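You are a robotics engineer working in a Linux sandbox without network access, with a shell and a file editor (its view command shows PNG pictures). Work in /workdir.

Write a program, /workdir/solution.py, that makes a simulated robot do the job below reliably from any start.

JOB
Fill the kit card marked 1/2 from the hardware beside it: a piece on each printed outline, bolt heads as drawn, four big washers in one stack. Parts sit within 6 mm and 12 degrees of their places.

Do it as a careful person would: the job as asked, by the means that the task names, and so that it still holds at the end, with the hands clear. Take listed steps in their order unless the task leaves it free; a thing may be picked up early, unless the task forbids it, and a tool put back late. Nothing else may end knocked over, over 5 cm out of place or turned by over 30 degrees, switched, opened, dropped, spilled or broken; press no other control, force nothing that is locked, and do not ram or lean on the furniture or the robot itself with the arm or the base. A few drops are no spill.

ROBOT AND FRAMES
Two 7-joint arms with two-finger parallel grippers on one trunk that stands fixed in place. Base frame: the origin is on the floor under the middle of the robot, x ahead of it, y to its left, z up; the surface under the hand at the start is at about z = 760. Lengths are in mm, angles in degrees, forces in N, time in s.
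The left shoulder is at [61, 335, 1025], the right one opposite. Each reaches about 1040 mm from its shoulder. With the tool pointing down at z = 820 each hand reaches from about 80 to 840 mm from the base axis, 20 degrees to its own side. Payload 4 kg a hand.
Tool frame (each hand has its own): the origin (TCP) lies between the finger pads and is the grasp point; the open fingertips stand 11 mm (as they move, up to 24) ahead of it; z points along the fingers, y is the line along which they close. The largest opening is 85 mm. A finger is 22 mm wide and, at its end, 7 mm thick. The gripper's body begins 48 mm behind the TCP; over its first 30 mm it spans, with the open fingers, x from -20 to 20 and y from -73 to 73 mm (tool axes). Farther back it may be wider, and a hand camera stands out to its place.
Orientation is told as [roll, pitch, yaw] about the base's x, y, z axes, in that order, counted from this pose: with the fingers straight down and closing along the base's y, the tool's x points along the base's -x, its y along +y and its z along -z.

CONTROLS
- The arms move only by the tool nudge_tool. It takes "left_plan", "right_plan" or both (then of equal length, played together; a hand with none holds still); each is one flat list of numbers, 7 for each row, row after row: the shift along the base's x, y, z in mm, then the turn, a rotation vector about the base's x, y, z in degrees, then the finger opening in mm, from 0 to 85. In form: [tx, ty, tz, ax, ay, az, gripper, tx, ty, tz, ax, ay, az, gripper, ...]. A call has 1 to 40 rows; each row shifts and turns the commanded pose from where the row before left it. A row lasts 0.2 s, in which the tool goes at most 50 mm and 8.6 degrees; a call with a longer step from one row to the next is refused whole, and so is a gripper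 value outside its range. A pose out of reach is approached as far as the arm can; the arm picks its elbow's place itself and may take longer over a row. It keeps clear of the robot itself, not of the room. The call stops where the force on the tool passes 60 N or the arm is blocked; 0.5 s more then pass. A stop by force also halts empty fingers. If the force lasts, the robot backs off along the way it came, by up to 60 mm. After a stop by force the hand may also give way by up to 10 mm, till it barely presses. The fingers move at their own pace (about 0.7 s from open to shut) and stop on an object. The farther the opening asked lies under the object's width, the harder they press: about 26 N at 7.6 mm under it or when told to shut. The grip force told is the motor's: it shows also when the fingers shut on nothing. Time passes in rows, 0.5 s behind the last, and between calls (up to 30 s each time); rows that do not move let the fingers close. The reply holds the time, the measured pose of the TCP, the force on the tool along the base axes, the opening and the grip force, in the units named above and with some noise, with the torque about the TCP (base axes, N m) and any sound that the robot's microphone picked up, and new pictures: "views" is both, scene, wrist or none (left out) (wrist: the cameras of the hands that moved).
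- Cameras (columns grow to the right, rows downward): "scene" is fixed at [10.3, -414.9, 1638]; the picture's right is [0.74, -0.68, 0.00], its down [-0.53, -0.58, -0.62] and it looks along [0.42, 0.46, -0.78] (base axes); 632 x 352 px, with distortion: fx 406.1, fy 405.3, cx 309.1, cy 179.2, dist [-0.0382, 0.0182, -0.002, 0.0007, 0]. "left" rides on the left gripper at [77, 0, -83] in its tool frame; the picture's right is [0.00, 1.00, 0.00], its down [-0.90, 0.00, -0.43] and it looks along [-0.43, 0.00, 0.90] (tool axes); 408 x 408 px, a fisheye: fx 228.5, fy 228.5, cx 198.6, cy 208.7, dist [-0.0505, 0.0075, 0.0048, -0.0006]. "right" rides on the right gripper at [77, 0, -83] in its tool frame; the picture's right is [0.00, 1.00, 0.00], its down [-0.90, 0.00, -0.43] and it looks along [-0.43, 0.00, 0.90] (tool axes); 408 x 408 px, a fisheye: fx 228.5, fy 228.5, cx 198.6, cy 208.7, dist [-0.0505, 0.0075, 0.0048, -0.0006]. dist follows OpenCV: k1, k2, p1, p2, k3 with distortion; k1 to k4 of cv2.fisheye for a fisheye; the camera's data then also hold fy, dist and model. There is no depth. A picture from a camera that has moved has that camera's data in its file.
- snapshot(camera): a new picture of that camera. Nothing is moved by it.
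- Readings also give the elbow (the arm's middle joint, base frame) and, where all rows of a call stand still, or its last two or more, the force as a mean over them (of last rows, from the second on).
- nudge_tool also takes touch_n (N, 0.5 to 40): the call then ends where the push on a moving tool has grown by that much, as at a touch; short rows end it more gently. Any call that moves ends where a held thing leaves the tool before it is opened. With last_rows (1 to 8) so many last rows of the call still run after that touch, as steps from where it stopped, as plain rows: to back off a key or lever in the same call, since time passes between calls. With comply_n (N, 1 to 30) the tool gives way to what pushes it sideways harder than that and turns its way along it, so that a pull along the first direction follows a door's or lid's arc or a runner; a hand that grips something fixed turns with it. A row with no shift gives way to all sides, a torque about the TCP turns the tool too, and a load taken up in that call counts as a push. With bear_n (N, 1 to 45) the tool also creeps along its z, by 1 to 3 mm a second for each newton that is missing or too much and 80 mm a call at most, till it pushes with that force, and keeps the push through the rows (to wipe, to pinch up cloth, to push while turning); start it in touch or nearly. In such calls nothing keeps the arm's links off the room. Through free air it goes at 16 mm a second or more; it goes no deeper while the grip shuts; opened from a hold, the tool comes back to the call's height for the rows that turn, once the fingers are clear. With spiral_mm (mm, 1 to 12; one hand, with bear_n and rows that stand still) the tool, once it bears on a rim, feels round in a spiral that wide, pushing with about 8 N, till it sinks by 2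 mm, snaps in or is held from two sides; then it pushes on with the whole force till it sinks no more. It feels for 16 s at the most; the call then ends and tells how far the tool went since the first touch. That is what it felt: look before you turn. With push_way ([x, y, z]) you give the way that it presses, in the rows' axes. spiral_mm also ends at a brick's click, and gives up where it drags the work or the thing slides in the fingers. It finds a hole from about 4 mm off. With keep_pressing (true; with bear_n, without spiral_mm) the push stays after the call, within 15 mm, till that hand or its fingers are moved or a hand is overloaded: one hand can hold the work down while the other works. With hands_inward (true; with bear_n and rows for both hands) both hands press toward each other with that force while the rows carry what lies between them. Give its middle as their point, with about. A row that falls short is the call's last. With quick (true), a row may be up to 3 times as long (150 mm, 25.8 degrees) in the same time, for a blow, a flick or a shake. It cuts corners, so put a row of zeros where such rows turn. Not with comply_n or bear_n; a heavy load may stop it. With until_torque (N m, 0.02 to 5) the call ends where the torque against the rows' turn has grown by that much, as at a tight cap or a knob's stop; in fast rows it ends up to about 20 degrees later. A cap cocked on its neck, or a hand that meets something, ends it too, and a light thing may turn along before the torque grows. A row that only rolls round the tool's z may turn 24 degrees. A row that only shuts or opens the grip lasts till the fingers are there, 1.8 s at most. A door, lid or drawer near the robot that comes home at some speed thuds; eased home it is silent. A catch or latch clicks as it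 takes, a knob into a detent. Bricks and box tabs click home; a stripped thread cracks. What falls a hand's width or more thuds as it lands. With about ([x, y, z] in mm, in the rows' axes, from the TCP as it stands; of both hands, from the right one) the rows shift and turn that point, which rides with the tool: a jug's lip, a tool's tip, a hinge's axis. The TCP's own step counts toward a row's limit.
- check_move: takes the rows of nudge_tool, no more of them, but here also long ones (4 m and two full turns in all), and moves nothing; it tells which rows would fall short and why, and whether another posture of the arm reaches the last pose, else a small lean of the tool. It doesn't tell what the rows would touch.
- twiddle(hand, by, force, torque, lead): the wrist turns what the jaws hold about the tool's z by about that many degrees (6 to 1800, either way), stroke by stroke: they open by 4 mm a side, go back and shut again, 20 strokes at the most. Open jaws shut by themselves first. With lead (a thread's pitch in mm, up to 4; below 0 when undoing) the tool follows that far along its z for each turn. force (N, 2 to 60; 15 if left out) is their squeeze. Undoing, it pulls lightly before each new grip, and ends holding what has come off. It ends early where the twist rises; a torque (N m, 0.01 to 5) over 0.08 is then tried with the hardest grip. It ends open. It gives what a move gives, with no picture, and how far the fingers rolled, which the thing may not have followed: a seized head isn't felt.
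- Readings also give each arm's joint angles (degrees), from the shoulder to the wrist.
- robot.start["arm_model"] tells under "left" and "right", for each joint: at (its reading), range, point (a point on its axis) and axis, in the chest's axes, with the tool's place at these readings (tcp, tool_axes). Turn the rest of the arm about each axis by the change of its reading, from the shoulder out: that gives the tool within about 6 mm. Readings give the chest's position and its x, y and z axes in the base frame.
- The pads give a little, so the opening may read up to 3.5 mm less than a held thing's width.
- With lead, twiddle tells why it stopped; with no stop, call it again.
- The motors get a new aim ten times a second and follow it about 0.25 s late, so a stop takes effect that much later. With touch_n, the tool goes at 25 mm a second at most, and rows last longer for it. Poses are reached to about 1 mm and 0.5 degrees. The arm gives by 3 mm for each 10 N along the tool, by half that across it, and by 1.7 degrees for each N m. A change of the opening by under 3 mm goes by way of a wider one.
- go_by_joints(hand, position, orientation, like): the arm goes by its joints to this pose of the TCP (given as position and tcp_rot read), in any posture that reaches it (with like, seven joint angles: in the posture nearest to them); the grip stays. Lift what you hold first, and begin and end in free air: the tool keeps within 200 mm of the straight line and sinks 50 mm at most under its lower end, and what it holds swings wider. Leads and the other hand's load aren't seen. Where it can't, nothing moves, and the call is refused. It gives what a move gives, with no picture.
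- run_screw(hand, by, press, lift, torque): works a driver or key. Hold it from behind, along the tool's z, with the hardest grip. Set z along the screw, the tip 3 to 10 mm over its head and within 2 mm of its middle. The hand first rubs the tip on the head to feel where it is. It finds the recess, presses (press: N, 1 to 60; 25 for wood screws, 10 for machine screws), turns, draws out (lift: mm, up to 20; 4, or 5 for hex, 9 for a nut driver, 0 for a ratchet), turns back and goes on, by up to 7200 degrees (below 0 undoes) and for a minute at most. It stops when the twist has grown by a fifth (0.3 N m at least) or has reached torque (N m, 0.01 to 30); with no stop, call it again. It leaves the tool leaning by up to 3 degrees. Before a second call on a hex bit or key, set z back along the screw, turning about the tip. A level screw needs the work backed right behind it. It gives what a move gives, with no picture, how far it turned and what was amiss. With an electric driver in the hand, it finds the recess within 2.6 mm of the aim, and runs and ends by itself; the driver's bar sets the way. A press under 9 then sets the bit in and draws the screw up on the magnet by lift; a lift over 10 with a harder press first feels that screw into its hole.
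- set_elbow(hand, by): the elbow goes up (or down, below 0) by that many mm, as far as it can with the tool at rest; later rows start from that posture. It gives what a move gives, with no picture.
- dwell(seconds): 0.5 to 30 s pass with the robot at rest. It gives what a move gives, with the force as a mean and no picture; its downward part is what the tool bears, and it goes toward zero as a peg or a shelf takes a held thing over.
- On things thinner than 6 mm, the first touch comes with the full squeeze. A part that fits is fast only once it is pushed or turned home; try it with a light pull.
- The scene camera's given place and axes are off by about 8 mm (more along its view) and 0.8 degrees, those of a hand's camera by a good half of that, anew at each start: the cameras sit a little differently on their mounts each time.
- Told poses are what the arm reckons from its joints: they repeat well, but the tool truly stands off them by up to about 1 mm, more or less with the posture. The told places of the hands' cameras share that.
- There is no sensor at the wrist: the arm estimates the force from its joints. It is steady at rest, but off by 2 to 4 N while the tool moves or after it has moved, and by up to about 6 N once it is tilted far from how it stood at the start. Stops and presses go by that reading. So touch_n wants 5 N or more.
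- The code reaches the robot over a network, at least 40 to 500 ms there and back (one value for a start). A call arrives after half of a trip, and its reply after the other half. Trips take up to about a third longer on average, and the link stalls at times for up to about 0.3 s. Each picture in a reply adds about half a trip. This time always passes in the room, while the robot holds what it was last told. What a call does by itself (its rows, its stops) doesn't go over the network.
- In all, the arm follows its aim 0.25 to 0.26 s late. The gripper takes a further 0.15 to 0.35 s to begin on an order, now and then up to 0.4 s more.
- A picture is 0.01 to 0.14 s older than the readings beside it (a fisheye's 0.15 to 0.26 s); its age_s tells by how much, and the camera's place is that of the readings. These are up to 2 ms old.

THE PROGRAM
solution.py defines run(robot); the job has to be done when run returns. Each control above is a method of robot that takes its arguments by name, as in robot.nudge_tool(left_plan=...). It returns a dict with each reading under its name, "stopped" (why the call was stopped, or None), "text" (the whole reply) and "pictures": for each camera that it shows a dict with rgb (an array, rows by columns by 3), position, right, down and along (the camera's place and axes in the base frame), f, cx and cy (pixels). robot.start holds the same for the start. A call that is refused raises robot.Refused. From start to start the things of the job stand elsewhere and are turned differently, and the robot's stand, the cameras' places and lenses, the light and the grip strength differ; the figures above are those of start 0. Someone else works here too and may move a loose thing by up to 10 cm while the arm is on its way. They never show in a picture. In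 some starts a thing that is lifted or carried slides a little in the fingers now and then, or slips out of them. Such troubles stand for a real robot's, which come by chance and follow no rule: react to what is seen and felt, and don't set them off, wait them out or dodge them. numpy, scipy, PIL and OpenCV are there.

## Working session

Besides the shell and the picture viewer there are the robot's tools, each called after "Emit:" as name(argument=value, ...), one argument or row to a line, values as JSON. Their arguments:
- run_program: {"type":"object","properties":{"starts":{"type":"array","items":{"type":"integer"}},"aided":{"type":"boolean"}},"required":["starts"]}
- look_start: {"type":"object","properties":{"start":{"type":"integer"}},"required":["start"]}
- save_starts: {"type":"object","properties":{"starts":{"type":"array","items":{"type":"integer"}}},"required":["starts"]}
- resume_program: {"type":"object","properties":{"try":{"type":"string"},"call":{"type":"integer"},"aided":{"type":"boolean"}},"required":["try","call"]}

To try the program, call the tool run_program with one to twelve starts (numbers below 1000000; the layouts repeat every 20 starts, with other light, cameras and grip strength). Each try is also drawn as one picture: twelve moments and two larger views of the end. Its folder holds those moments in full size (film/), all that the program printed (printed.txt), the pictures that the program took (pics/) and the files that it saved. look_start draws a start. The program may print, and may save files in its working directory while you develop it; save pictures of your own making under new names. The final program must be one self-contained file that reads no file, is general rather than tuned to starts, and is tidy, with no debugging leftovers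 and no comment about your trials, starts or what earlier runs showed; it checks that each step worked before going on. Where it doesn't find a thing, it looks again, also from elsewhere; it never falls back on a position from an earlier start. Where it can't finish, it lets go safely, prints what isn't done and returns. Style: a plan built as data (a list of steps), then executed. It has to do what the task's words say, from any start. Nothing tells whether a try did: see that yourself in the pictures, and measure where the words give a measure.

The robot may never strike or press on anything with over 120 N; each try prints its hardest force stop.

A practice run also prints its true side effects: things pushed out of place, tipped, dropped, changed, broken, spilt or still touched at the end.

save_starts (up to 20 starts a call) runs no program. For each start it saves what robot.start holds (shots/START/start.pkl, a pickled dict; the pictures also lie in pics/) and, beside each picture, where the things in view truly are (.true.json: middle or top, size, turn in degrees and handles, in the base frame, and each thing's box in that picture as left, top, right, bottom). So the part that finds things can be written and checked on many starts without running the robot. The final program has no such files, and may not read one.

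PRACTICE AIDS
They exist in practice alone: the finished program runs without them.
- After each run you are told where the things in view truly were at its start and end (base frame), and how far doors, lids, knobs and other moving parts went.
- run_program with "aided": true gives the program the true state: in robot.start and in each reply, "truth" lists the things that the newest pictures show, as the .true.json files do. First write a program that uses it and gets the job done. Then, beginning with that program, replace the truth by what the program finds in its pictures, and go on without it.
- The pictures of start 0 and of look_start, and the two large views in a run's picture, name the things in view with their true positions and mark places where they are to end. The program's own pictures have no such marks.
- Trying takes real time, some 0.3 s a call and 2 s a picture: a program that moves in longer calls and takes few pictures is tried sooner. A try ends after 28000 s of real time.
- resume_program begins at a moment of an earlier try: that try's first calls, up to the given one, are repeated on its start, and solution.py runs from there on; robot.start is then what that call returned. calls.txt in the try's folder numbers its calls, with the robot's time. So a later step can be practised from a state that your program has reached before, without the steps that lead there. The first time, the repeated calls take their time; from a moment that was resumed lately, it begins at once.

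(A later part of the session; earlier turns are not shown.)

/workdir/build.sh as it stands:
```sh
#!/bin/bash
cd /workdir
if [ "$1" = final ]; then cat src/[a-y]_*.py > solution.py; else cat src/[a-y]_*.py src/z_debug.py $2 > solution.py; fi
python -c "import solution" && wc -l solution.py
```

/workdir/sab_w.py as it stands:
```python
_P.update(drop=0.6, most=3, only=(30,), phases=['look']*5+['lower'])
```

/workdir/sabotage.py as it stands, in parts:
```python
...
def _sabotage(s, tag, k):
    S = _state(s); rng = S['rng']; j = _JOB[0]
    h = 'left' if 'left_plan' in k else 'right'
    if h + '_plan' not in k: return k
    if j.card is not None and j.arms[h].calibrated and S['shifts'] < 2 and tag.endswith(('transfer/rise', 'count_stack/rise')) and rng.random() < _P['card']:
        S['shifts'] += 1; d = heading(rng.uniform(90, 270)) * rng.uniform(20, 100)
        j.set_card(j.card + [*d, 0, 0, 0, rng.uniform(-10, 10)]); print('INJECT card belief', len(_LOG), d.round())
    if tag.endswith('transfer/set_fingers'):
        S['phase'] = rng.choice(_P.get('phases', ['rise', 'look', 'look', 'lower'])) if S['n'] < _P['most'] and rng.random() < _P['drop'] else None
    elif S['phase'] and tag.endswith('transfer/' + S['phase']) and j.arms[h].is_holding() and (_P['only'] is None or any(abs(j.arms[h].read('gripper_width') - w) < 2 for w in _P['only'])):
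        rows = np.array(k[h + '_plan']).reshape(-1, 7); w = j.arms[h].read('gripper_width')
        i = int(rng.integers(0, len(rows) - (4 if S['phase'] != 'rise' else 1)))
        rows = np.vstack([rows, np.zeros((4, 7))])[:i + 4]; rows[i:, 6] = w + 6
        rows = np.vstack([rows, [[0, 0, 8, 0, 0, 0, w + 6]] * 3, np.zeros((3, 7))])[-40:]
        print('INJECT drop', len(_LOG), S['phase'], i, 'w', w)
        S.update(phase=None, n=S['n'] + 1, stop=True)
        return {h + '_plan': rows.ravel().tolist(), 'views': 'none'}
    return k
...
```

```bash
cd /workdir && cat src/f_plan.py src/g_job.py
```

```text
# ---------------------------------------------------------------- grasps and routes

RELEASE_SWING = 22.0  # letting go, the fingers spring this much wider than the part
PITCHES = (0, 6, -6, 12, -12, 18, -18, 24, -24)

# A way to close the fingers on a part: its size between them, how far they stand off its middle
# along the hand's heading, the hand's roll, and the turns that the hand may have against the part.
Grip = namedtuple("Grip", "width hold roll turns")
Grasp = namedtuple("Grasp", "pick place opening width")


class Obstacles:
    """The parts, the bins and other low things that a hand has to keep clear of."""

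    def __init__(self, parts, bins, others):
        points = np.vstack([*others, *map(surface_points, parts)])
        self.points = np.vstack([points, bins])
        self.parts, self.bins = cKDTree(points[:, :2]), cKDTree(bins[:, :2])
        self.back = bins[:, 0].min(initial=np.inf)  # taller things stand behind the bins' front

    def clearance(self, hand, opening):
        """The least gap between the fingers and any obstacle; negative where they overlap."""
        near = self.points[np.linalg.norm(self.points[:, :2] - hand[:2], axis=1) < 100]
        local, boxes = to_local(hand, near)[:, None], hand_boxes(opening)
        return np.maximum(boxes[:, 0] - local, local - boxes[:, 1]).max(-1).min(initial=np.inf)

    def trespass(self, hands, margin=0):
        """How far the camera or the wrist stand out over the back of the bench."""
        fronts = to_base(hands, np.array([[-80.0, 0, 95], [0, 0, 250]]))[..., 0] + [25, 60]
        return np.maximum(fronts.max(-1) + margin - self.back, 0)


def grips(kind):
    if not is_bolt(kind):
        shifts = (0, 3.5, -3.5, 7, -7) if is_washer(kind) else (0,)
        return [Grip(kind.width, shift, 0, range(0, 360, kind.period)) for shift in shifts]
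    endwise = [Grip(STUBBY_LENGTH, 0, 0, (90, 270))] if kind is STUBBY else []
    choices = itertools.product((0, 5, -5, 10, -10, 15, -15), (0, 4, -2), ((1, 0), (-1, 180)))
    return endwise + [Grip(kind.width, sign * (kind.hold + shift), roll, (turn,))
                      for roll, shift, (sign, turn) in choices]


def holding_pose(grip, pose, depth, pitch, yaw):
    """The hand's pose with its fingertips past the part's middle by depth."""
    hand = np.r_[pose[:2] + grip.hold * heading(yaw), pose[2], grip.roll, pitch, yaw]
    return np.r_[to_base(hand, np.array([[0, 0, fingertip(grip.width) - depth]]))[0], hand[3:]]


def plan_grasp(arm, part, target, obstacles):
    """The best way to take a part and set it at the target; it leans only for reach or room."""
    kind = part.kind
    on_ridge = part.pose[2] > RIDGE_Z
    ground_gap = -2.3 if is_washer(kind) else 1.2  # at a flat washer, the fingertips press on the ground
    raised = at_height(target, target[2] + max(0.6 - ground_gap, 0.2))
    leeway = (0, 1.3, -1.3) if is_bolt(kind) else (0,)

    def options(pose, turns, margins, asides, grip, depth, pitch):
        easy = arm.easy_yaw(pose)
        for turn, margin, aside in itertools.product(turns, margins, asides):
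            hand = holding_pose(grip, pose, depth, pitch, easy + wrap(pose[5] + turn - easy))
            hand[:2] += aside * heading(hand[5] + 90)
            cost = (1000 * arm.overreach(hand) + 3 * max(abs(hand[5] - easy) - 130, 0) + 2 * obstacles.trespass(hand)
                    + 40 * max(4 - obstacles.clearance(hand, grip.width + margin), 0)
                    + 12 * (margins[0] - margin) + 20 * abs(aside))
            yield cost, turn, hand, grip.width + margin

    best = (np.inf, None)
    for grip, pitch in itertools.product(grips(kind), PITCHES):
        corner = np.abs(np.sin(np.radians([grip.roll, pitch]))) @ [grip.width / 2 + 15, 11]
        depth = kind.rest - ground_gap - corner
        style = (20 * (abs(grip.roll) + abs(pitch)) + 8 * abs(abs(grip.hold) - abs(kind.hold))
                 + 500 * max(0.3 * kind.rest - depth, 0))
        if style > best[0]:
            continue
        picks = options(part.pose, (0, 180) if on_ridge else grip.turns, (16, 9), (0,), grip, depth, pitch)
        places = options(raised, grip.turns, (RELEASE_SWING,), leeway, grip, depth, pitch)
        for (cost, turn, pick, opening), (place_cost, place_turn, place, _) in itertools.product(picks, places):
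            cost = cost + place_cost + style + abs(pick[5] - place[5]) + 0.3 * abs(pick[5] - arm.aim[5])
            if (turn - place_turn) % kind.period == 0 and cost < best[0]:
                best = (cost, Grasp(pick, place, opening, grip.width))
    if arm.overreach(best[1][:2]).max() > 10:
        raise Mishap(f"the {arm.side} hand cannot reach")
    return best[1]


def plan_route(arm, end, obstacles, load=None):
    """A waypoint and the end. The load (points round the TCP) keeps off the bins, and passes over
    other parts as little as may be, so that it would not fall on them."""
    middle = (arm.aim + end) / 2
    offsets = range(-160, 161, 40)
    vias = np.array([np.r_[middle[:3] + [x, y, 0], (arm.aim + share * (end - arm.aim))[3:]]
                     for x, y, share in itertools.product(offsets, offsets, (0.5, 0, 1))])
    path = np.concatenate([np.linspace(arm.aim, vias, 14, endpoint=False), np.linspace(vias, end, 15)])
    hands = ((path[1:] + path[:-1]) / 2).reshape(-1, 6)
    hazard = 1 + 2 * arm.overreach(hands) + 0.2 * obstacles.trespass(hands)
    if load is not None:
        points = to_base(hands, load)[..., :2]
        hazard += 6 * (obstacles.parts.query(points)[0].min(1) < 20)
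        hazard += 20 * np.maximum(30 - obstacles.bins.query(points)[0].min(1), 0)
    effort = np.linalg.norm(np.diff(path, axis=0) * [1, 1, 1, 2, 2, 2], axis=-1)
    return vias[(effort * hazard.reshape(effort.shape)).sum(0).argmin()], end


# ---------------------------------------------------------------- the job

CLOSE_ENOUGH = (4.2, 7.0)  # mm and degrees; what is seen to be farther off is set down again
PARK_X, PARK_Z = 370.0, 1030.0

# Places to look from: ahead of the card's middle, toward the arm's side, above the bench, and the yaw.
CALIBRATION_SPOTS = [(-30, 0, 150, 180), (-10, -15, 95, 260), (-40, 75, 120, 180), (-10, 15, 95, 100),
                     (-40, -75, 170, 180)]
INSPECTION_SPOTS = [(-50, 70, 125, 180), (-15, 0, 115, 180), (-50, -70, 125, 180), (-90, 0, 135, 180)]
SURVEY_SPOTS = [[(-10, 200, 170, 180), (-10, 360, 170, 180), (-115, 285, 170, 60)],
                [(40, 300, 170, 110), (40, 490, 170, 110), (-105, 440, 150, 50), (-105, 230, 150, 50)]]
SEARCH_PLACES = [(330, 0), (330, -150), (330, 200), (450, -100)]

Step = namedtuple("Step", "action side details", defaults=((),))


class Job:
    """What is known of the bench, and the actions that the plan names."""

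    def __init__(self, robot):
        self.robot = robot
        self.arms = {side: Arm(robot, side) for side in ("left", "right")}
        self.card = None
        self.bins = self.strip = self.felt = np.empty((0, 3))
        self.ridge_yaw = 90.0
        self.loose = []
        self.placed = {}  # slot -> the part last seen or felt there
        self.squared = False
        self.surveys = {side: itertools.cycle(SURVEY_SPOTS) for side in self.arms}

    def execute(self, plan):
        """Carry out the steps in order. Where one fails for good, its hand lets go and clears off."""
        for action, side, details in plan:
            try:
                action(self, self.arms[side], *details)
            except Mishap as mishap:
                print(f"{action.__name__}: {mishap}")
                for retreat in (self.withdraw, self.park):
                    with contextlib.suppress(Mishap):
                        retreat(self.arms[side])
                return

    # ---- what is known

    def target(self, slot, layer=0):
        place = to_base(self.card, np.array([[slot.u, slot.v, 0.0]]))[0]
        return resting_pose(slot.kind, place, self.card[5] + slot.turn, CARD_Z + 3 * layer)

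    def pieces(self, slot):
        if slot not in self.placed:
            return 0
        return round((self.placed[slot].kind.rest + 1.5) / 3) if slot is STACK else 1

    def sits_right(self, slot):
        pose, target = self.placed[slot].pose, self.target(slot)
        turn = abs(wrap(pose[5] - target[5], slot.kind.period))
        return distance(pose, target) < CLOSE_ENOUGH[0] and (self.squared if slot is STACK else turn < CLOSE_ENOUGH[1])

    def is_done(self, slot):
        return self.pieces(slot) == slot.pieces and self.sits_right(slot)

    def unfinished(self):
        return [slot for slot in SLOTS if not self.is_done(slot)]

    def parts(self):
        return self.loose + list(self.placed.values())

    def obstacles(self, but=None):
        """What is in the way, apart from the given part; to one thinner than the card, its edge is."""
        edge = [edge_points(self.card)] if but and but.pose[2] < CARD_Z else []
        return Obstacles([part for part in self.parts() if part is not but], self.bins, [self.strip, self.felt, *edge])

    def record(self, slot, part):
        if part is None:
            self.placed.pop(slot, None)
        else:
            self.placed[slot] = part

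    def forget(self, part):
        self.loose = [other for other in self.loose if other is not part]
        self.placed = {slot: other for slot, other in self.placed.items() if other is not part}

    def set_card(self, card):
        for part in self.placed.values():
            part.pose = follow(part.pose, self.card, card)
        self.card = card

    def supply(self, arm, slot):
        """The loose part of the slot's kind that is nearest to the card, on it or on the arm's side."""
        parts = [part for part in self.loose
                 if part.kind.name == slot.kind.name and arm.sign * (part.pose[1] - self.card[1]) > -160]
        return min(parts, key=lambda part: distance(part.pose, self.card), default=None)

    # ---- looking

    def look_from(self, arm, spot, centre=None):
        ahead, aside, height, yaw = spot
        x, y = (self.card if centre is None else centre)[:2]
        pose = np.array([x + ahead, y + arm.sign * aside, BENCH_Z + height, 0, 0, 180 + arm.sign * (yaw - 180)])
        obstacles = self.obstacles()
        pose[0] -= obstacles.trespass(pose, margin=20)
        return arm.look(*plan_route(arm, arm.within_reach(pose), obstacles), opening=85, exact=False)

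    def look_down_on(self, arm, place, hand):
        """A close picture from right above the place, with the hand turned as given."""
        pose = at_height(hand, BENCH_Z + 100)
        pose[:2] += place[:2] - to_base(pose, np.array([[-55.0, 0, 0]]))[0, :2]
        return arm.look(*plan_route(arm, arm.within_reach(pose), self.obstacles()), opening=85, exact=False)

    def track_card(self, arm, view):
        """Bring the card's pose up to date, from a second picture where this one shows too little."""
        card = find_card(view, self.card, needed=0.35)
        if card is None:
            over = np.r_[self.card[:2] + 30 * heading(arm.aim[5]), BENCH_Z + 130, 0, 0, arm.aim[5]]
            card = find_card(arm.look(arm.within_reach(over), stride=30), self.card, needed=0.35)
        if card is None:
            raise Mishap("the card is not in sight")
        self.set_card(card)

    def locate_card(self, arm):
        views = [View(self.robot.start, side, np.zeros(6)) for side in self.arms]
        patches = [next(white_rectangles(view)) for view in views]
        places = [patch for patch in patches if abs(patch[1]) < 250 and 250 < patch[0] < 650]
        for place in places + SEARCH_PLACES:
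            view = self.look_from(arm, CALIBRATION_SPOTS[0], place)
            self.card = find_card(view, calibrated=False)
            if self.card is not None:
                self.bins = bin_points(view, self.card)
                return
        raise Mishap("card 1/2 is not to be seen")

    def calibrate(self, arm):
        """Find how the camera truly sits, from pictures of the card taken while it lay still."""
        sightings = deque(maxlen=len(CALIBRATION_SPOTS))
        for spot in CALIBRATION_SPOTS * 3:
            view = self.look_from(arm, spot)
            card = find_card(view, self.card, calibrated=False)
            if card is None:
                continue
            self.set_card(at_height(card, CARD_Z))
            sightings.append((view, card))
            if len(sightings) < sightings.maxlen:
                continue
            mount, card, worst = calibrate_mount(sightings)
            if worst < 0.8:
                arm.mount, arm.calibrated = mount, True
                self.set_card(card)
                self.bins = np.vstack([bin_points(view.remounted(mount), card) for view, _ in sightings])
                return
        raise Mishap("the pictures of the card do not agree")

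    def note_loose(self, views):
        """Replace the loose parts within sight by those that the views show."""
        lacking = dict.fromkeys(slot.kind for slot in SLOTS if self.pieces(slot) < slot.pieces)
        fits = [triangulate(views, view, part)
                for view in views for part in detect_parts(view, self.card, lacking, self.placed.values())]
        self.loose = [part for part in self.loose if not best_views(views, part)]
        fresh = []
        for part in sorted(filter(None, fits), key=merit, reverse=True) + self.loose:
            if not any(overlap(part, other) for other in fresh):
                fresh.append(part)
        self.loose = fresh
        self.note_strip()

    def note_strip(self):
        """The washers on the ridge tell how the strip lies. All washers are gripped square to it."""
        washers = [part.pose for part in self.loose if is_washer(part.kind)]
        pairs = list(itertools.combinations([pose for pose in washers if pose[2] > RIDGE_Z], 2))
        if pairs:
            first, last = max(pairs, key=lambda pair: distance(*pair))
            self.ridge_yaw, self.strip = bearing(last - first), strip_points(first, last)
            self.strip = self.strip[off_card(self.card, self.strip) > 5]
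        for pose in washers:
            pose[5] = self.ridge_yaw

    def survey(self, arm):
        """Look over the bench on the arm's side, each time from other places."""
        self.note_loose([self.look_from(arm, spot) for spot in next(self.surveys[arm.side])])

    def inspect(self, arm):
        """See from several sides what lies on each outline, and what lies astray on the card."""
        views = []
        for spot in INSPECTION_SPOTS:
            view, before = self.look_from(arm, spot), self.card
            self.track_card(arm, view)
            views = (views if distance(before, self.card) < 4 else []) + [view]
        self.check_slots(views, SLOTS)
        self.note_loose(views)
        if self.pieces(STACK) < STACK.pieces:
            self.loose += filter(None, [stray_washer(views, self.card, self.parts())])

    def check_slots(self, views, slots):
        for slot in slots:
            if slot is STACK:
                if slot in self.placed:
                    fit = fit_part(views, self.placed[slot], 6)
                    self.squared &= fit.score > FAINT and distance(fit.pose, self.target(slot)) < CLOSE_ENOUGH[0]
                continue
            guess = Part(slot.kind, self.target(slot))
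            showing = best_views(views, guess)
            if showing:
                self.record(slot, confirm_part(showing, guess, 8))

    # ---- handling

    def park(self, arm):
        """Draw the hand back and up, then aside, out of the other's way."""
        aside = arm.sign * 400 if self.card is None else self.card[1] + arm.sign * 300
        back = np.array([min(arm.aim[0], PARK_X), arm.aim[1], PARK_Z, 0, 0, arm.aim[5]])
        arm.move(arm.within_reach(back), opening=85, exact=False)
        arm.untwist(np.array([PARK_X, aside, PARK_Z, 0, 0, 180]))

    def withdraw(self, arm):
        """Set down whatever is held, and lift the hand clear."""
        if arm.is_holding():
            arm.lower(at_height(arm.aim, BENCH_Z + fingertip(0) + 1))
        if arm.opening == 0 or arm.is_holding():
            arm.let_go()
        arm.rise()

    def take(self, arm, kind, grasp):
        """Go down and close on a part. Where that fails, the fingers will be set elsewhere next time."""
        blocked = arm.lower(grasp.pick, stride=5) > 3
        tips = to_base(arm.aim, np.array([[0, sign * (grasp.opening / 2 + 4), -fingertip(grasp.opening)]
                                          for sign in (1, -1)]))
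        try:
            if blocked and not is_washer(kind):  # a leaning washer stands higher than it seems
                raise Mishap(f"the fingers met something above the {kind.name}")
            arm.set_fingers(0)
            arm.check_hold(grasp.width)
        except Mishap:
            self.felt = np.vstack([self.felt, tips])
            raise

    def transfer(self, arm, part, slot):
        """Take a part to its outline, looking at each just before the hand goes down."""
        layer = self.pieces(slot) if slot is STACK else 0
        card, obstacles = self.card, self.obstacles(but=part)
        grasp = plan_grasp(arm, part, self.target(slot, layer), obstacles)
        seen = confirm_part([self.look_down_on(arm, part.pose, grasp.pick)], part, 7)
        self.forget(part)
        if seen is None:
            raise Mishap(f"the {part.kind.name} is no longer where it was seen")
        pick, place, opening, width = grasp = plan_grasp(arm, seen, self.target(slot, layer), obstacles)
        load = to_local(pick, axis_points(seen))
        arm.move(*plan_route(arm, at_height(pick, TRAVEL_Z), obstacles), opening=opening)
        self.take(arm, part.kind, grasp)
        try:
            arm.rise()
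            arm.check_hold(width)
            self.track_card(arm, arm.look(*plan_route(arm, at_height(place, TRAVEL_Z), obstacles, load), stride=30))
            place = follow(place, card, self.card)
            if distance(place, arm.aim) > 2:
                arm.move(*plan_route(arm, at_height(place, TRAVEL_Z), self.obstacles(), load), stride=30)
            blocked = arm.lower(place) > 7
            arm.check_hold(width)
            if blocked:
                raise Mishap("something lies on the outline")
        except Mishap:
            if arm.is_holding():
                arm.rise()
                arm.move(*plan_route(arm, at_height(pick, TRAVEL_Z), obstacles, load), stride=30)
            raise
        arm.let_go()
        arm.rise()

    def count_stack(self, arm):
        """Feel with the shut fingers how many washers lie on their outline."""
        self.track_card(arm, self.look_down_on(arm, self.target(STACK), arm.aim))
        target = self.target(STACK)
        probe = plan_grasp(arm, Part(WASHER, target), target, self.obstacles(but=self.placed.get(STACK))).pick
        arm.move(*plan_route(arm, at_height(probe, TRAVEL_Z - 10), self.obstacles()), opening=0, rest=1)
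        count = round((arm.lower(probe, stride=2.5) - 2.5) / 3)
        arm.rise()
        self.squared = False
        self.record(STACK, Part(stack(count), self.target(STACK, count - 1)) if count > 0 else None)

    def square_stack(self, arm):
        """Pinch the stack from two sides, which centres every washer on the outline."""
        for yaw in (180, 180 - 90 * arm.sign):
            hand = holding_pose(grips(WASHER)[0], self.target(STACK), 0.8, 0, yaw + wrap(self.card[5] - yaw, 90))
            arm.move(at_height(hand, TRAVEL_Z), opening=WASHER.width + RELEASE_SWING)
            if arm.lower(hand) > 2:
                raise Mishap("the fingers met something beside the stack")
            arm.set_fingers(WASHER.width - 4)
            arm.check_hold(WASHER.width)
            arm.let_go()
            arm.rise()
        self.count_stack(arm)
        self.squared = True

    def improve(self, arm, slot):
        """Bring one part to the slot or set right what lies there. False where the slot has to wait,
        as there is no part for it or another is in the way."""
        full = self.pieces(slot) >= slot.pieces
        part = self.placed[slot] if full else self.supply(arm, slot)
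        room = Part(slot.kind, self.target(slot))
        if part is None or any(overlap(other, room) for other in self.loose if other is not part):
            return False
        if arm.is_twisted():
            self.park(arm)
        if slot is STACK and full:
            self.square_stack(arm)
            return True
        self.transfer(arm, part, slot)
        if slot is STACK:
            expected = self.pieces(slot) + 1
            self.count_stack(arm)
        else:
            expected = 1
            view = self.look_down_on(arm, self.target(slot), arm.aim)
            self.track_card(arm, view)
            self.check_slots([view], [other for other in SLOTS if other.kind is slot.kind])
        if self.pieces(slot) < expected:
            raise Mishap("the part is not on its outline")
        return True

    def fill(self, arm, slot):
        for _ in range(slot.pieces + 4):
            try:
                if self.is_done(slot) or not self.improve(arm, slot):
                    return
            except Mishap as mishap:
                print(f"{slot.name}: {mishap}; looking again")
                self.withdraw(arm)
                if slot is STACK:
                    self.count_stack(arm)
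                self.survey(arm)
                self.inspect(arm)


OPENING = [Step(Job.park, "right"), Step(Job.park, "left"), Step(Job.locate_card, "left")]


def make_plan(job, side):
    """A hand's turn: it brings what lies on its side, to the farthest outlines first."""
    arm = job.arms[side]
    slots = sorted(SLOTS, key=lambda slot: -distance(job.target(slot), arm.shoulder))
    fills = [Step(Job.fill, side, (slot,)) for slot in slots]
    return [Step(Job.inspect if arm.calibrated else Job.calibrate, side),
            Step(Job.survey, side),
            *fills,
            Step(Job.inspect, side),
            *fills,
            Step(Job.park, side)]


def run(robot):
    job = Job(robot)
    job.execute(OPENING)
    for side in ("left", "right") * 3:
        if job.card is not None and job.unfinished():
            job.execute(make_plan(job, side))
    left = [slot.name for slot in job.unfinished()]
    print("Not done: " + ", ".join(left) if left else "The card is filled.")
```

```bash
cd /workdir && cat src/z_debug.py && cat ev.py && cat ed.py && ls runs | tail -20 && python ev.py 018
```

```text
# ======== development hook
import pickle as _pk, time as _time, sys as _sys, traceback as _tb
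_run = run
_LOG = []
_OUT = []
def _say(*a):
    _OUT.append(' '.join(str(x) for x in a))
class _Spy:
    def __init__(s, robot):
        s.robot = robot; s.Refused = robot.Refused; s.start = robot.start; _LOG.append(('start', robot.start, None)); s.truth = []
    def __getattr__(s, name):
        def call(**k):
            f = _sys._getframe(1); names = []
            while f is not None:
                n = f.f_code.co_name
                if n in ('execute', 'run'): break
                if n not in ('move', '<listcomp>', 'w'): names.append(n)
                f = f.f_back
            tag = '/'.join(names[::-1][-3:])
            k = _sabotage(s, tag, k)
            r = _after(s, getattr(s.robot, name)(**k))
            h = 'left' if 'left_plan' in k or k.get('camera', k.get('hand')) == 'left' else 'right'
            j = _JOB[0]
            _LOG.append((tag, r, dict(mount=j.arms[h].mount, card=j.card)))
            if name != 'snapshot':
                _say(len(_LOG) - 1, tag, h[0], r['time_s'], r[h + '_position'], r[h + '_tcp_rot'], 'J', np.round(r[h + '_joint angles']).astype(int).tolist(), 'F', r[h + '_contact_force'], 'w', r[h + '_gripper_width'], r['stopped'] or '', 'PIC' if r['pictures'] else '')
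            return r
        return call
def _sabotage(s, tag, k):
    return k
def _after(s, r):
    return r
_JOB = []
_init = Job.__init__
def _i(self, robot):
    _JOB.append(self); _init(self, robot)
Job.__init__ = _i
def _fmt(x):
    if isinstance(x, Part): return f'{x.kind.name}{np.round(x.pose[[0,1,2,5]],1).tolist()}:{x.score:.2f}'
    if isinstance(x, np.ndarray): return str(np.round(x, 1).tolist())
    if isinstance(x, (list, tuple)): return '(' + ', '.join(map(_fmt, x)) + ')'
    if isinstance(x, float): return f'{x:.2f}'
    return str(x)
def _trace(name):
    f = globals()[name]
    def w(*a, **k):
        t = _time.process_time(); r = f(*a, **k); _say('    ', name, _fmt(r), f'{_time.process_time()-t:.1f}s'); return r
    globals()[name] = w
for _n in ('fit_card', 'calibrate_mount', 'confirm_part', 'detect_parts', 'plan_grasp', 'stray_washer'): _trace(_n)
def run(robot):
    del _LOG[:], _OUT[:], _JOB[:]
    try:
        _run(_Spy(robot))
    except Exception:
        _tb.print_exc(file=_sys.stdout)
    finally:
        j = _JOB[0]
        for s, p in j.placed.items():
            t = j.target(s); _say('BELIEF', s.name, _fmt(to_local(j.card, p.pose[:3])[:2] - [s.u, s.v]), _fmt(float(wrap(p.pose[5] - t[5], s.kind.period))))
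        print('calls', len(_LOG), 'pics', sum(bool(r['pictures']) for _, r, _ in _LOG))
        _pk.dump(_LOG, open('log.pkl', 'wb')); open('out.txt', 'w').write('\n'.join(_OUT) + '\n')
import sys,glob
from dev import *
def judge(T):
    c=tcard(T); out=[]; ok=True
    if c is None: return False,'no card'
    P=[(TN[t['name']],to_local(c,np.array(t['centre'],float)),wrap(t['yaw']-c[5]),t.get('tilt',0)) for t in T if t['name'] in TN]
    for s in SLOTS:
        Q=sorted([p for p in P if p[0] is s.kind],key=lambda p:distance(p[1],(s.u,s.v)))[:s.pieces]
        if len(Q)<s.pieces: ok=False; out.append(s.name+' UNSEEN')
        for n,(k,p,y,tilt) in enumerate(sorted(Q,key=lambda q:q[1][2])):
            d=distance(p,(s.u,s.v)); a=0 if k is WASHER else wrap(y-s.turn,k.period); dz=p[2]-k.rest-3*n
            bad=d>6 or abs(a)>12 or abs(dz)>1.6 or (abs(wrap(tilt,60)) if is_bolt(k) else tilt)>12; ok&=not bad
            out.append(f"{s.name[:2]} {d:.1f}"+(f"/{a:.0f}" if k is not WASHER else '')+(f' BAD(z{dz:.0f},t{tilt})' if bad else ''))
    return ok,' '.join(out)
def events(L):
    last={}; ev=[]
    for i,(tag,r,_) in enumerate(L):
        for t in r.get('truth',[]):
            if t['name'] in('pivot hardware card','washer strip','reject bin','small washer bin'):
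                p=np.r_[t['centre'][:2],t['yaw']]
                if t['name'] in last and np.abs(last[t['name']]-p).max()>1.5: ev.append((i,t['name'],(p-last[t['name']]).tolist()))
                last[t['name']]=p
        if r.get('stopped') and 'count_stack' not in tag: ev.append((i,tag,r['stopped'][:60]))
    return ev
if __name__=='__main__':
    for d in sorted(sum([glob.glob(f'/workdir/runs/{a}*') for a in sys.argv[1:]],[])):
        L=pickle.load(open(d+'/log.pkl','rb'))
        full=[r['truth'] for _,r,_ in L if sum(t['name'] in TN for t in r.get('truth',[]))==13]
        print(d.split('/')[-1],*(judge(full[-1]) if full else ''),events(L))
        print('    probes',[r['right_position'][2] for t,r,_ in L if t.endswith('count_stack/lower')])
        for h in('left','right'):
            J=np.array([r[h+'_joint angles'] for _,r,_ in L[5:]]); print('   ',h[0],J.min(0).round().astype(int),J.max(0).round().astype(int),end='')
        print('  untwists',sum('untwist' in t for t,_,_ in L))
def sub(p,*pairs):
    p='/workdir/src/'+p+'.py'
    s=open(p).read()
    for a,b in zip(pairs[::2],pairs[1::2]):
        assert a in s,(p,a)
        s=s.replace(a,b)
    open(p,'w').write(s)
def between(p,a,b,new):
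    p='/workdir/src/'+p+'.py'
    s=open(p).read(); i=s.index(a); j=s.index(b,i+1) if b else len(s)
    open(p,'w').write(s[:i]+new+s[j:])
013_start21
013_start24
013_start32
013_start38
014_start40
014_start41
014_start42
014_start43
014_start45
014_start47
015_start45
016_start45
017_start45
017_start46
017_start48
017_start49
018_start49
018_start50
018_start53
018_start61
018_start49 True th 2.9/0 th 1.1/-1 ha 0.8/-1 st 0.2/-1 st 1.1/0 st 1.4/0 st 2.4/-1 lo 1.0/0 lo 1.9/0 wa 0.0 wa 0.0 wa 0.0 wa 0.0 []
    probes [789.5, 792.2, 795.2, 798.1, 798.2]
    l [ -47  -10  -44   90  -12   16 -134] [ 62  44  15 139  40  72 106]    r [ -73  -10  -62   93   -3   10 -128] [ 57  44   6 143  44  71 115]  untwists 4
018_start50 True th 1.7/0 th 1.6/0 ha 1.7/1 st 1.1/0 st 1.0/0 st 1.5/0 st 1.0/0 lo 0.3/0 lo 2.0/1 wa 1.1 wa 1.1 wa 1.1 wa 1.1 []
    probes [790.0, 793.0, 796.0, 798.9, 798.8]
    l [ -27    2  -42   69  -14   30 -113] [ 45  55  15 121  35  75  98]    r [ -38    2  -38   68  -10   29 -111] [ 49  53  12 120  34  76 102]  untwists 4
018_start53 True th 0.8/0 th 2.0/1 ha 1.1/0 st 1.3/0 st 2.0/0 st 1.6/0 st 1.5/1 lo 0.8/1 lo 2.1/0 wa 1.5 wa 0.6 wa 0.6 wa 0.6 []
    probes [789.9, 792.5, 795.5, 798.3, 798.5]
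    l [ -51   -2  -37   93  -19   20 -124] [ 55  44  22 135  34  72 124]    r [ -41    2  -40   75   -1   16 -129] [ 60  49   2 138  34  72 111]  untwists 4
018_start61 True th 1.1/1 th 3.4/0 ha 2.4/0 st 0.7/0 st 2.0/1 st 1.7/0 st 1.7/0 lo 0.5/0 lo 0.6/1 wa 0.6 wa 1.0 wa 1.0 wa 1.0 []
    probes [789.4, 792.2, 795.4, 798.1, 798.0]
    l [ -14    5  -52   61   -7   21 -126] [ 56  58   9 133  48  79 113]    r [ -25    2  -24   86  -51   20 -103] [ 64  50  59 135  22  71 155]  untwists 4
```

```bash
cd /workdir && sed -i "s#tag.endswith('transfer/set_fingers')#tag.endswith('take/set_fingers')#" sabotage.py && ./build.sh dev "sabotage.py sab_w.py"
```

```text
1389 solution.py
```

Emit:
run_program(
  starts=[49,50,46,44],
  aided=true,
)

```text
start 49: the program ran to its end; ended at 644 s after 247 calls; force stops 0; side effects: none; picture: runs/019_start49/film.png
truly, at the start (base frame, mm): pivot hardware card middle [336.0, -5.0, 761.0], turned -88.0 degrees; thick pivot bolt middle [341.0, 167.0, 770.0], turned 3.0 degrees; thick pivot bolt middle [330.0, 235.0, 770.0], turned -2.0 degrees; handle bolt middle [365.0, 340.0, 768.0], turned 100.0 degrees; stubby bolt middle [269.0, -170.0, 768.0], turned 0.0 degrees; stubby bolt middle [345.0, -240.0, 768.0], turned -17.0 degrees; stubby bolt middle [248.0, -269.0, 768.0], turned 8.0 degrees; stubby bolt middle [357.0, -187.0, 768.0], turned 8.0 degrees; big lock nut middle [261.0, -363.0, 768.0], turned -178.0 degrees; big lock nut middle [468.0, -436.0, 768.0], turned -103.0 degrees; big washer middle [458.0, -218.0, 781.0], turned -96.0 degrees; big washer middle [452.0, -267.0, 781.0], turned -96.0 degrees; big washer middle [447.0, -317.0, 781.0], turned -96.0 degrees; big washer middle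 [441.0, -367.0, 781.0], turned -96.0 degrees; battery fan vanes middle [639.0, 292.0, 1025.0], turned to 0.0 degrees (shut 0.0, open 180.0); reject bin middle [590.0, 125.0, 805.0], turned 90.0 degrees
truly, at the end (base frame, mm): pivot hardware card middle [336.0, -5.0, 761.0], turned -88.0 degrees; thick pivot bolt middle [398.0, 21.0, 773.0], turned -88.0 degrees; thick pivot bolt middle [362.0, 20.0, 773.0], turned -88.0 degrees; handle bolt middle [325.0, 47.0, 770.0], turned -88.0 degrees; stubby bolt middle [280.0, 86.0, 770.0], turned 1.0 degrees; stubby bolt middle [280.0, 29.0, 770.0], turned 2.0 degrees; stubby bolt middle [281.0, -3.0, 770.0], turned 2.0 degrees; stubby bolt middle [280.0, 55.0, 770.0], turned 2.0 degrees; big lock nut middle [276.0, -50.0, 771.0], turned 152.0 degrees; big lock nut middle [276.0, -92.0, 771.0], turned -148.0 degrees; big washer middle [337.0, -92.0, 764.0], turned -65.0 degrees; big washer middle [337.0, -93.0, 767.0], turned -88.0 degrees; big washer middle [337.0, -93.0, 770.0], turned -88.0 degrees; big washer middle [337.0, -93.0, 773.0], turned -90.0 degrees; battery fan vanes middle [639.0, 292.0, 1025.0], turned to 0.0 degrees (shut 0.0, open 180.0); washer strip middle [449.0, -292.0, 770.0], turned -96.0 degrees
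truly, parts that move: battery fan vanes turns from 0 (shut) to 180 (open) degrees: 0 at the start, 0 to 0 on the way, 0 at the end
INJECT drop 103 look 5 w 30.3
washer stack: the right hand stopped short (injected: the held thing left); looking again
INJECT drop 163 look 5 w 30.3
washer stack: the right hand stopped short (injected: the held thing left); looking again
INJECT drop 181 look 2 w 30.3
washer stack: the right hand stopped short (injected: the held thing left); looking again
The card is filled.
calls 248 pics 95

start 50: the program ran to its end; ended at 635 s after 232 calls; force stops 0; side effects: none; picture: runs/019_start50/film.png
truly, at the start (base frame, mm): pivot hardware card middle [506.0, 4.0, 761.0], turned -96.0 degrees; thick pivot bolt middle [485.0, 175.0, 770.0], turned 3.0 degrees; thick pivot bolt middle [544.0, 292.0, 770.0], turned -89.0 degrees; handle bolt middle [443.0, 229.0, 768.0], turned 175.0 degrees; stubby bolt middle [432.0, -173.0, 768.0], turned -4.0 degrees; stubby bolt middle [416.0, -243.0, 768.0], turned 3.0 degrees; stubby bolt middle [479.0, -312.0, 768.0], turned 24.0 degrees; stubby bolt middle [498.0, -197.0, 768.0], turned 1.0 degrees; big lock nut middle [499.0, -436.0, 768.0], turned -34.0 degrees; big lock nut middle [498.0, -259.0, 768.0], turned -125.0 degrees; big washer middle [598.0, -202.0, 781.0], turned -85.0 degrees; big washer middle [603.0, -252.0, 781.0], turned -85.0 degrees; big washer middle [607.0, -301.0, 781.0], turned -85.0 degrees; big washer middle [612.0, -351.0, 781.0], turned -85.0 degrees; washer strip middle [605.0, -277.0, 770.0], turned -85.0 degrees; battery fan vanes middle [789.0, 292.0, 1025.0], turned to 0.0 degrees (shut 0.0, open 180.0)
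truly, at the end (base frame, mm): pivot hardware card middle [506.0, 4.0, 761.0], turned -96.0 degrees; thick pivot bolt middle [572.0, 23.0, 773.0], turned -95.0 degrees; thick pivot bolt middle [537.0, 24.0, 773.0], turned -96.0 degrees; handle bolt middle [504.0, 55.0, 770.0], turned -96.0 degrees; stubby bolt middle [461.0, 102.0, 770.0], turned -5.0 degrees; stubby bolt middle [455.0, 45.0, 770.0], turned -6.0 degrees; stubby bolt middle [452.0, 15.0, 770.0], turned -5.0 degrees; stubby bolt middle [458.0, 73.0, 770.0], turned -5.0 degrees; big lock nut middle [436.0, -76.0, 771.0], turned -35.0 degrees; big lock nut middle [440.0, -34.0, 771.0], turned -95.0 degrees; big washer middle [511.0, -76.0, 764.0], turned -90.0 degrees; big washer middle [493.0, -79.0, 766.0], turned -96.0 degrees; big washer middle [495.0, -80.0, 770.0], turned -98.0 degrees; big washer middle [492.0, -79.0, 772.0], turned -100.0 degrees; washer strip middle [605.0, -277.0, 770.0], turned -85.0 degrees; battery fan vanes middle [789.0, 292.0, 1025.0], turned to 0.0 degrees (shut 0.0, open 180.0)
truly, parts that move: battery fan vanes turns from 0 (shut) to 180 (open) degrees: 0 at the start, 0 to 0 on the way, 0 at the end; battery fan speed dial turns from 0 (shut) to 120 (open) degrees: 0 at the start, 0 to 0 on the way, 0 at the end
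INJECT drop 103 look 4 w 30.4
washer stack: the right hand stopped short (injected: the held thing left); looking again
INJECT drop 122 look 3 w 30.4
washer stack: the right hand stopped short (injected: the held thing left); looking again
INJECT drop 140 look 0 w 28.5
washer stack: the right hand stopped short (injected: the held thing left); looking again
The card is filled.
calls 233 pics 92

start 46: the program ran to its end; ended at 653 s after 233 calls; force stops 0; side effects: none; picture: runs/019_start46/film.png
truly, at the start (base frame, mm): pivot hardware card middle [352.0, 105.0, 761.0], turned -85.0 degrees; thick pivot bolt middle [335.0, 275.0, 770.0], turned 3.0 degrees; thick pivot bolt middle [330.0, 335.0, 770.0], turned -2.0 degrees; handle bolt middle [323.0, 504.0, 768.0], turned 168.0 degrees; stubby bolt middle [281.0, -83.0, 768.0], turned -8.0 degrees; stubby bolt middle [316.0, -137.0, 768.0], turned 17.0 degrees; stubby bolt middle [346.0, -246.0, 768.0], turned -34.0 degrees; stubby bolt middle [362.0, -68.0, 768.0], turned 29.0 degrees; big lock nut middle [426.0, -290.0, 768.0], turned -26.0 degrees; big lock nut middle [207.0, -152.0, 768.0], turned 147.0 degrees; big washer middle [465.0, -74.0, 781.0], turned -101.0 degrees; big washer middle [456.0, -123.0, 781.0], turned -101.0 degrees; big washer middle [447.0, -172.0, 781.0], turned -101.0 degrees; big washer middle [437.0, -221.0, 781.0], turned -101.0 degrees; battery fan vanes middle [638.0, 392.0, 1025.0], turned to 0.0 degrees (shut 0.0, open 180.0); washer strip middle [451.0, -148.0, 770.0], turned -101.0 degrees
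truly, at the end (base frame, mm): pivot hardware card middle [352.0, 105.0, 761.0], turned -85.0 degrees; thick pivot bolt middle [413.0, 134.0, 773.0], turned -86.0 degrees; thick pivot bolt middle [379.0, 131.0, 773.0], turned -85.0 degrees; handle bolt middle [340.0, 153.0, 770.0], turned -85.0 degrees; stubby bolt middle [293.0, 164.0, 770.0], turned 4.0 degrees; stubby bolt middle [295.0, 135.0, 770.0], turned 5.0 degrees; stubby bolt middle [297.0, 105.0, 770.0], turned 4.0 degrees; stubby bolt middle [291.0, 193.0, 770.0], turned 4.0 degrees; big lock nut middle [297.0, 15.0, 771.0], turned -26.0 degrees; big lock nut middle [294.0, 56.0, 771.0], turned 155.0 degrees; big washer middle [357.0, 16.0, 764.0], turned -115.0 degrees; big washer middle [357.0, 17.0, 767.0], turned -122.0 degrees; big washer middle [357.0, 18.0, 770.0], turned -85.0 degrees; big washer middle [357.0, 18.0, 773.0], turned -85.0 degrees; battery fan vanes middle [638.0, 392.0, 1025.0], turned to 0.0 degrees (shut 0.0, open 180.0); washer strip middle [451.0, -148.0, 770.0], turned -101.0 degrees
truly, parts that move: battery fan vanes turns from 0 (shut) to 180 (open) degrees: 0 at the start, 0 to 0 on the way, 0 at the end
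INJECT drop 104 lower 3 w 30.4
washer stack: the fingers are 0 mm apart where 30 mm were due; looking again
INJECT drop 123 look 4 w 30.4
washer stack: the right hand stopped short (injected: the held thing left); looking again
INJECT drop 141 look 2 w 29.9
washer stack: the right hand stopped short (injected: the held thing left); looking again
The card is filled.
calls 234 pics 93

start 44: the program ran to its end; ended at 653 s after 248 calls; force stops 0; side effects: none; picture: runs/019_start44/film.png
truly, at the start (base frame, mm): pivot hardware card middle [339.0, -113.0, 761.0], turned -91.0 degrees; thick pivot bolt middle [335.0, 75.0, 770.0], turned 3.0 degrees; thick pivot bolt middle [330.0, 135.0, 770.0], turned -2.0 degrees; handle bolt middle [341.0, 235.0, 768.0], turned 160.0 degrees; stubby bolt middle [253.0, -272.0, 768.0], turned -20.0 degrees; stubby bolt middle [275.0, -338.0, 768.0], turned 5.0 degrees; stubby bolt middle [283.0, -408.0, 768.0], turned -3.0 degrees; stubby bolt middle [329.0, -276.0, 768.0], turned 20.0 degrees; big lock nut middle [355.0, -347.0, 768.0], turned 153.0 degrees; big lock nut middle [245.0, -470.0, 768.0], turned 38.0 degrees; big washer middle [453.0, -312.0, 781.0], turned -87.0 degrees; big washer middle [455.0, -362.0, 781.0], turned -87.0 degrees; big washer middle [458.0, -412.0, 781.0], turned -87.0 degrees; big washer middle [460.0, -462.0, 781.0], turned -87.0 degrees; washer strip middle [456.0, -387.0, 770.0], turned -87.0 degrees; small washer middle [515.0, -96.0, 765.0], turned 145.0 degrees
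truly, at the end (base frame, mm): pivot hardware card middle [339.0, -113.0, 761.0], turned -91.0 degrees; thick pivot bolt middle [402.0, -91.0, 773.0], turned -91.0 degrees; thick pivot bolt middle [367.0, -91.0, 773.0], turned -91.0 degrees; handle bolt middle [330.0, -61.0, 770.0], turned -91.0 degrees; stubby bolt middle [285.0, -106.0, 770.0], turned -1.0 degrees; stubby bolt middle [285.0, -50.0, 770.0], turned 0.0 degrees; stubby bolt middle [286.0, -78.0, 770.0], turned -1.0 degrees; stubby bolt middle [288.0, -19.0, 770.0], turned -1.0 degrees; big lock nut middle [277.0, -156.0, 771.0], turned 149.0 degrees; big lock nut middle [275.0, -197.0, 771.0], turned 88.0 degrees; big washer middle [337.0, -201.0, 764.0], turned -93.0 degrees; big washer middle [336.0, -200.0, 767.0], turned -77.0 degrees; big washer middle [336.0, -200.0, 773.0], turned -90.0 degrees; battery fan vanes middle [639.0, 192.0, 1025.0], turned to 0.0 degrees (shut 0.0, open 180.0); washer strip middle [456.0, -387.0, 770.0], turned -87.0 degrees; battery fan middle [612.0, 224.0, 959.0], turned 40.0 degrees
truly, parts that move: battery fan vanes turns from 0 (shut) to 180 (open) degrees: 0 at the start, 0 to 0 on the way, 0 at the end
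INJECT drop 103 look 1 w 30.4
washer stack: the right hand stopped short (injected: the held thing left); looking again
INJECT drop 137 look 3 w 30.4
washer stack: the right hand stopped short (injected: the held thing left); looking again
INJECT drop 156 lower 5 w 30.1
washer stack: the fingers are 0 mm apart where 30 mm were due; looking again
The card is filled.
calls 249 pics 96
```

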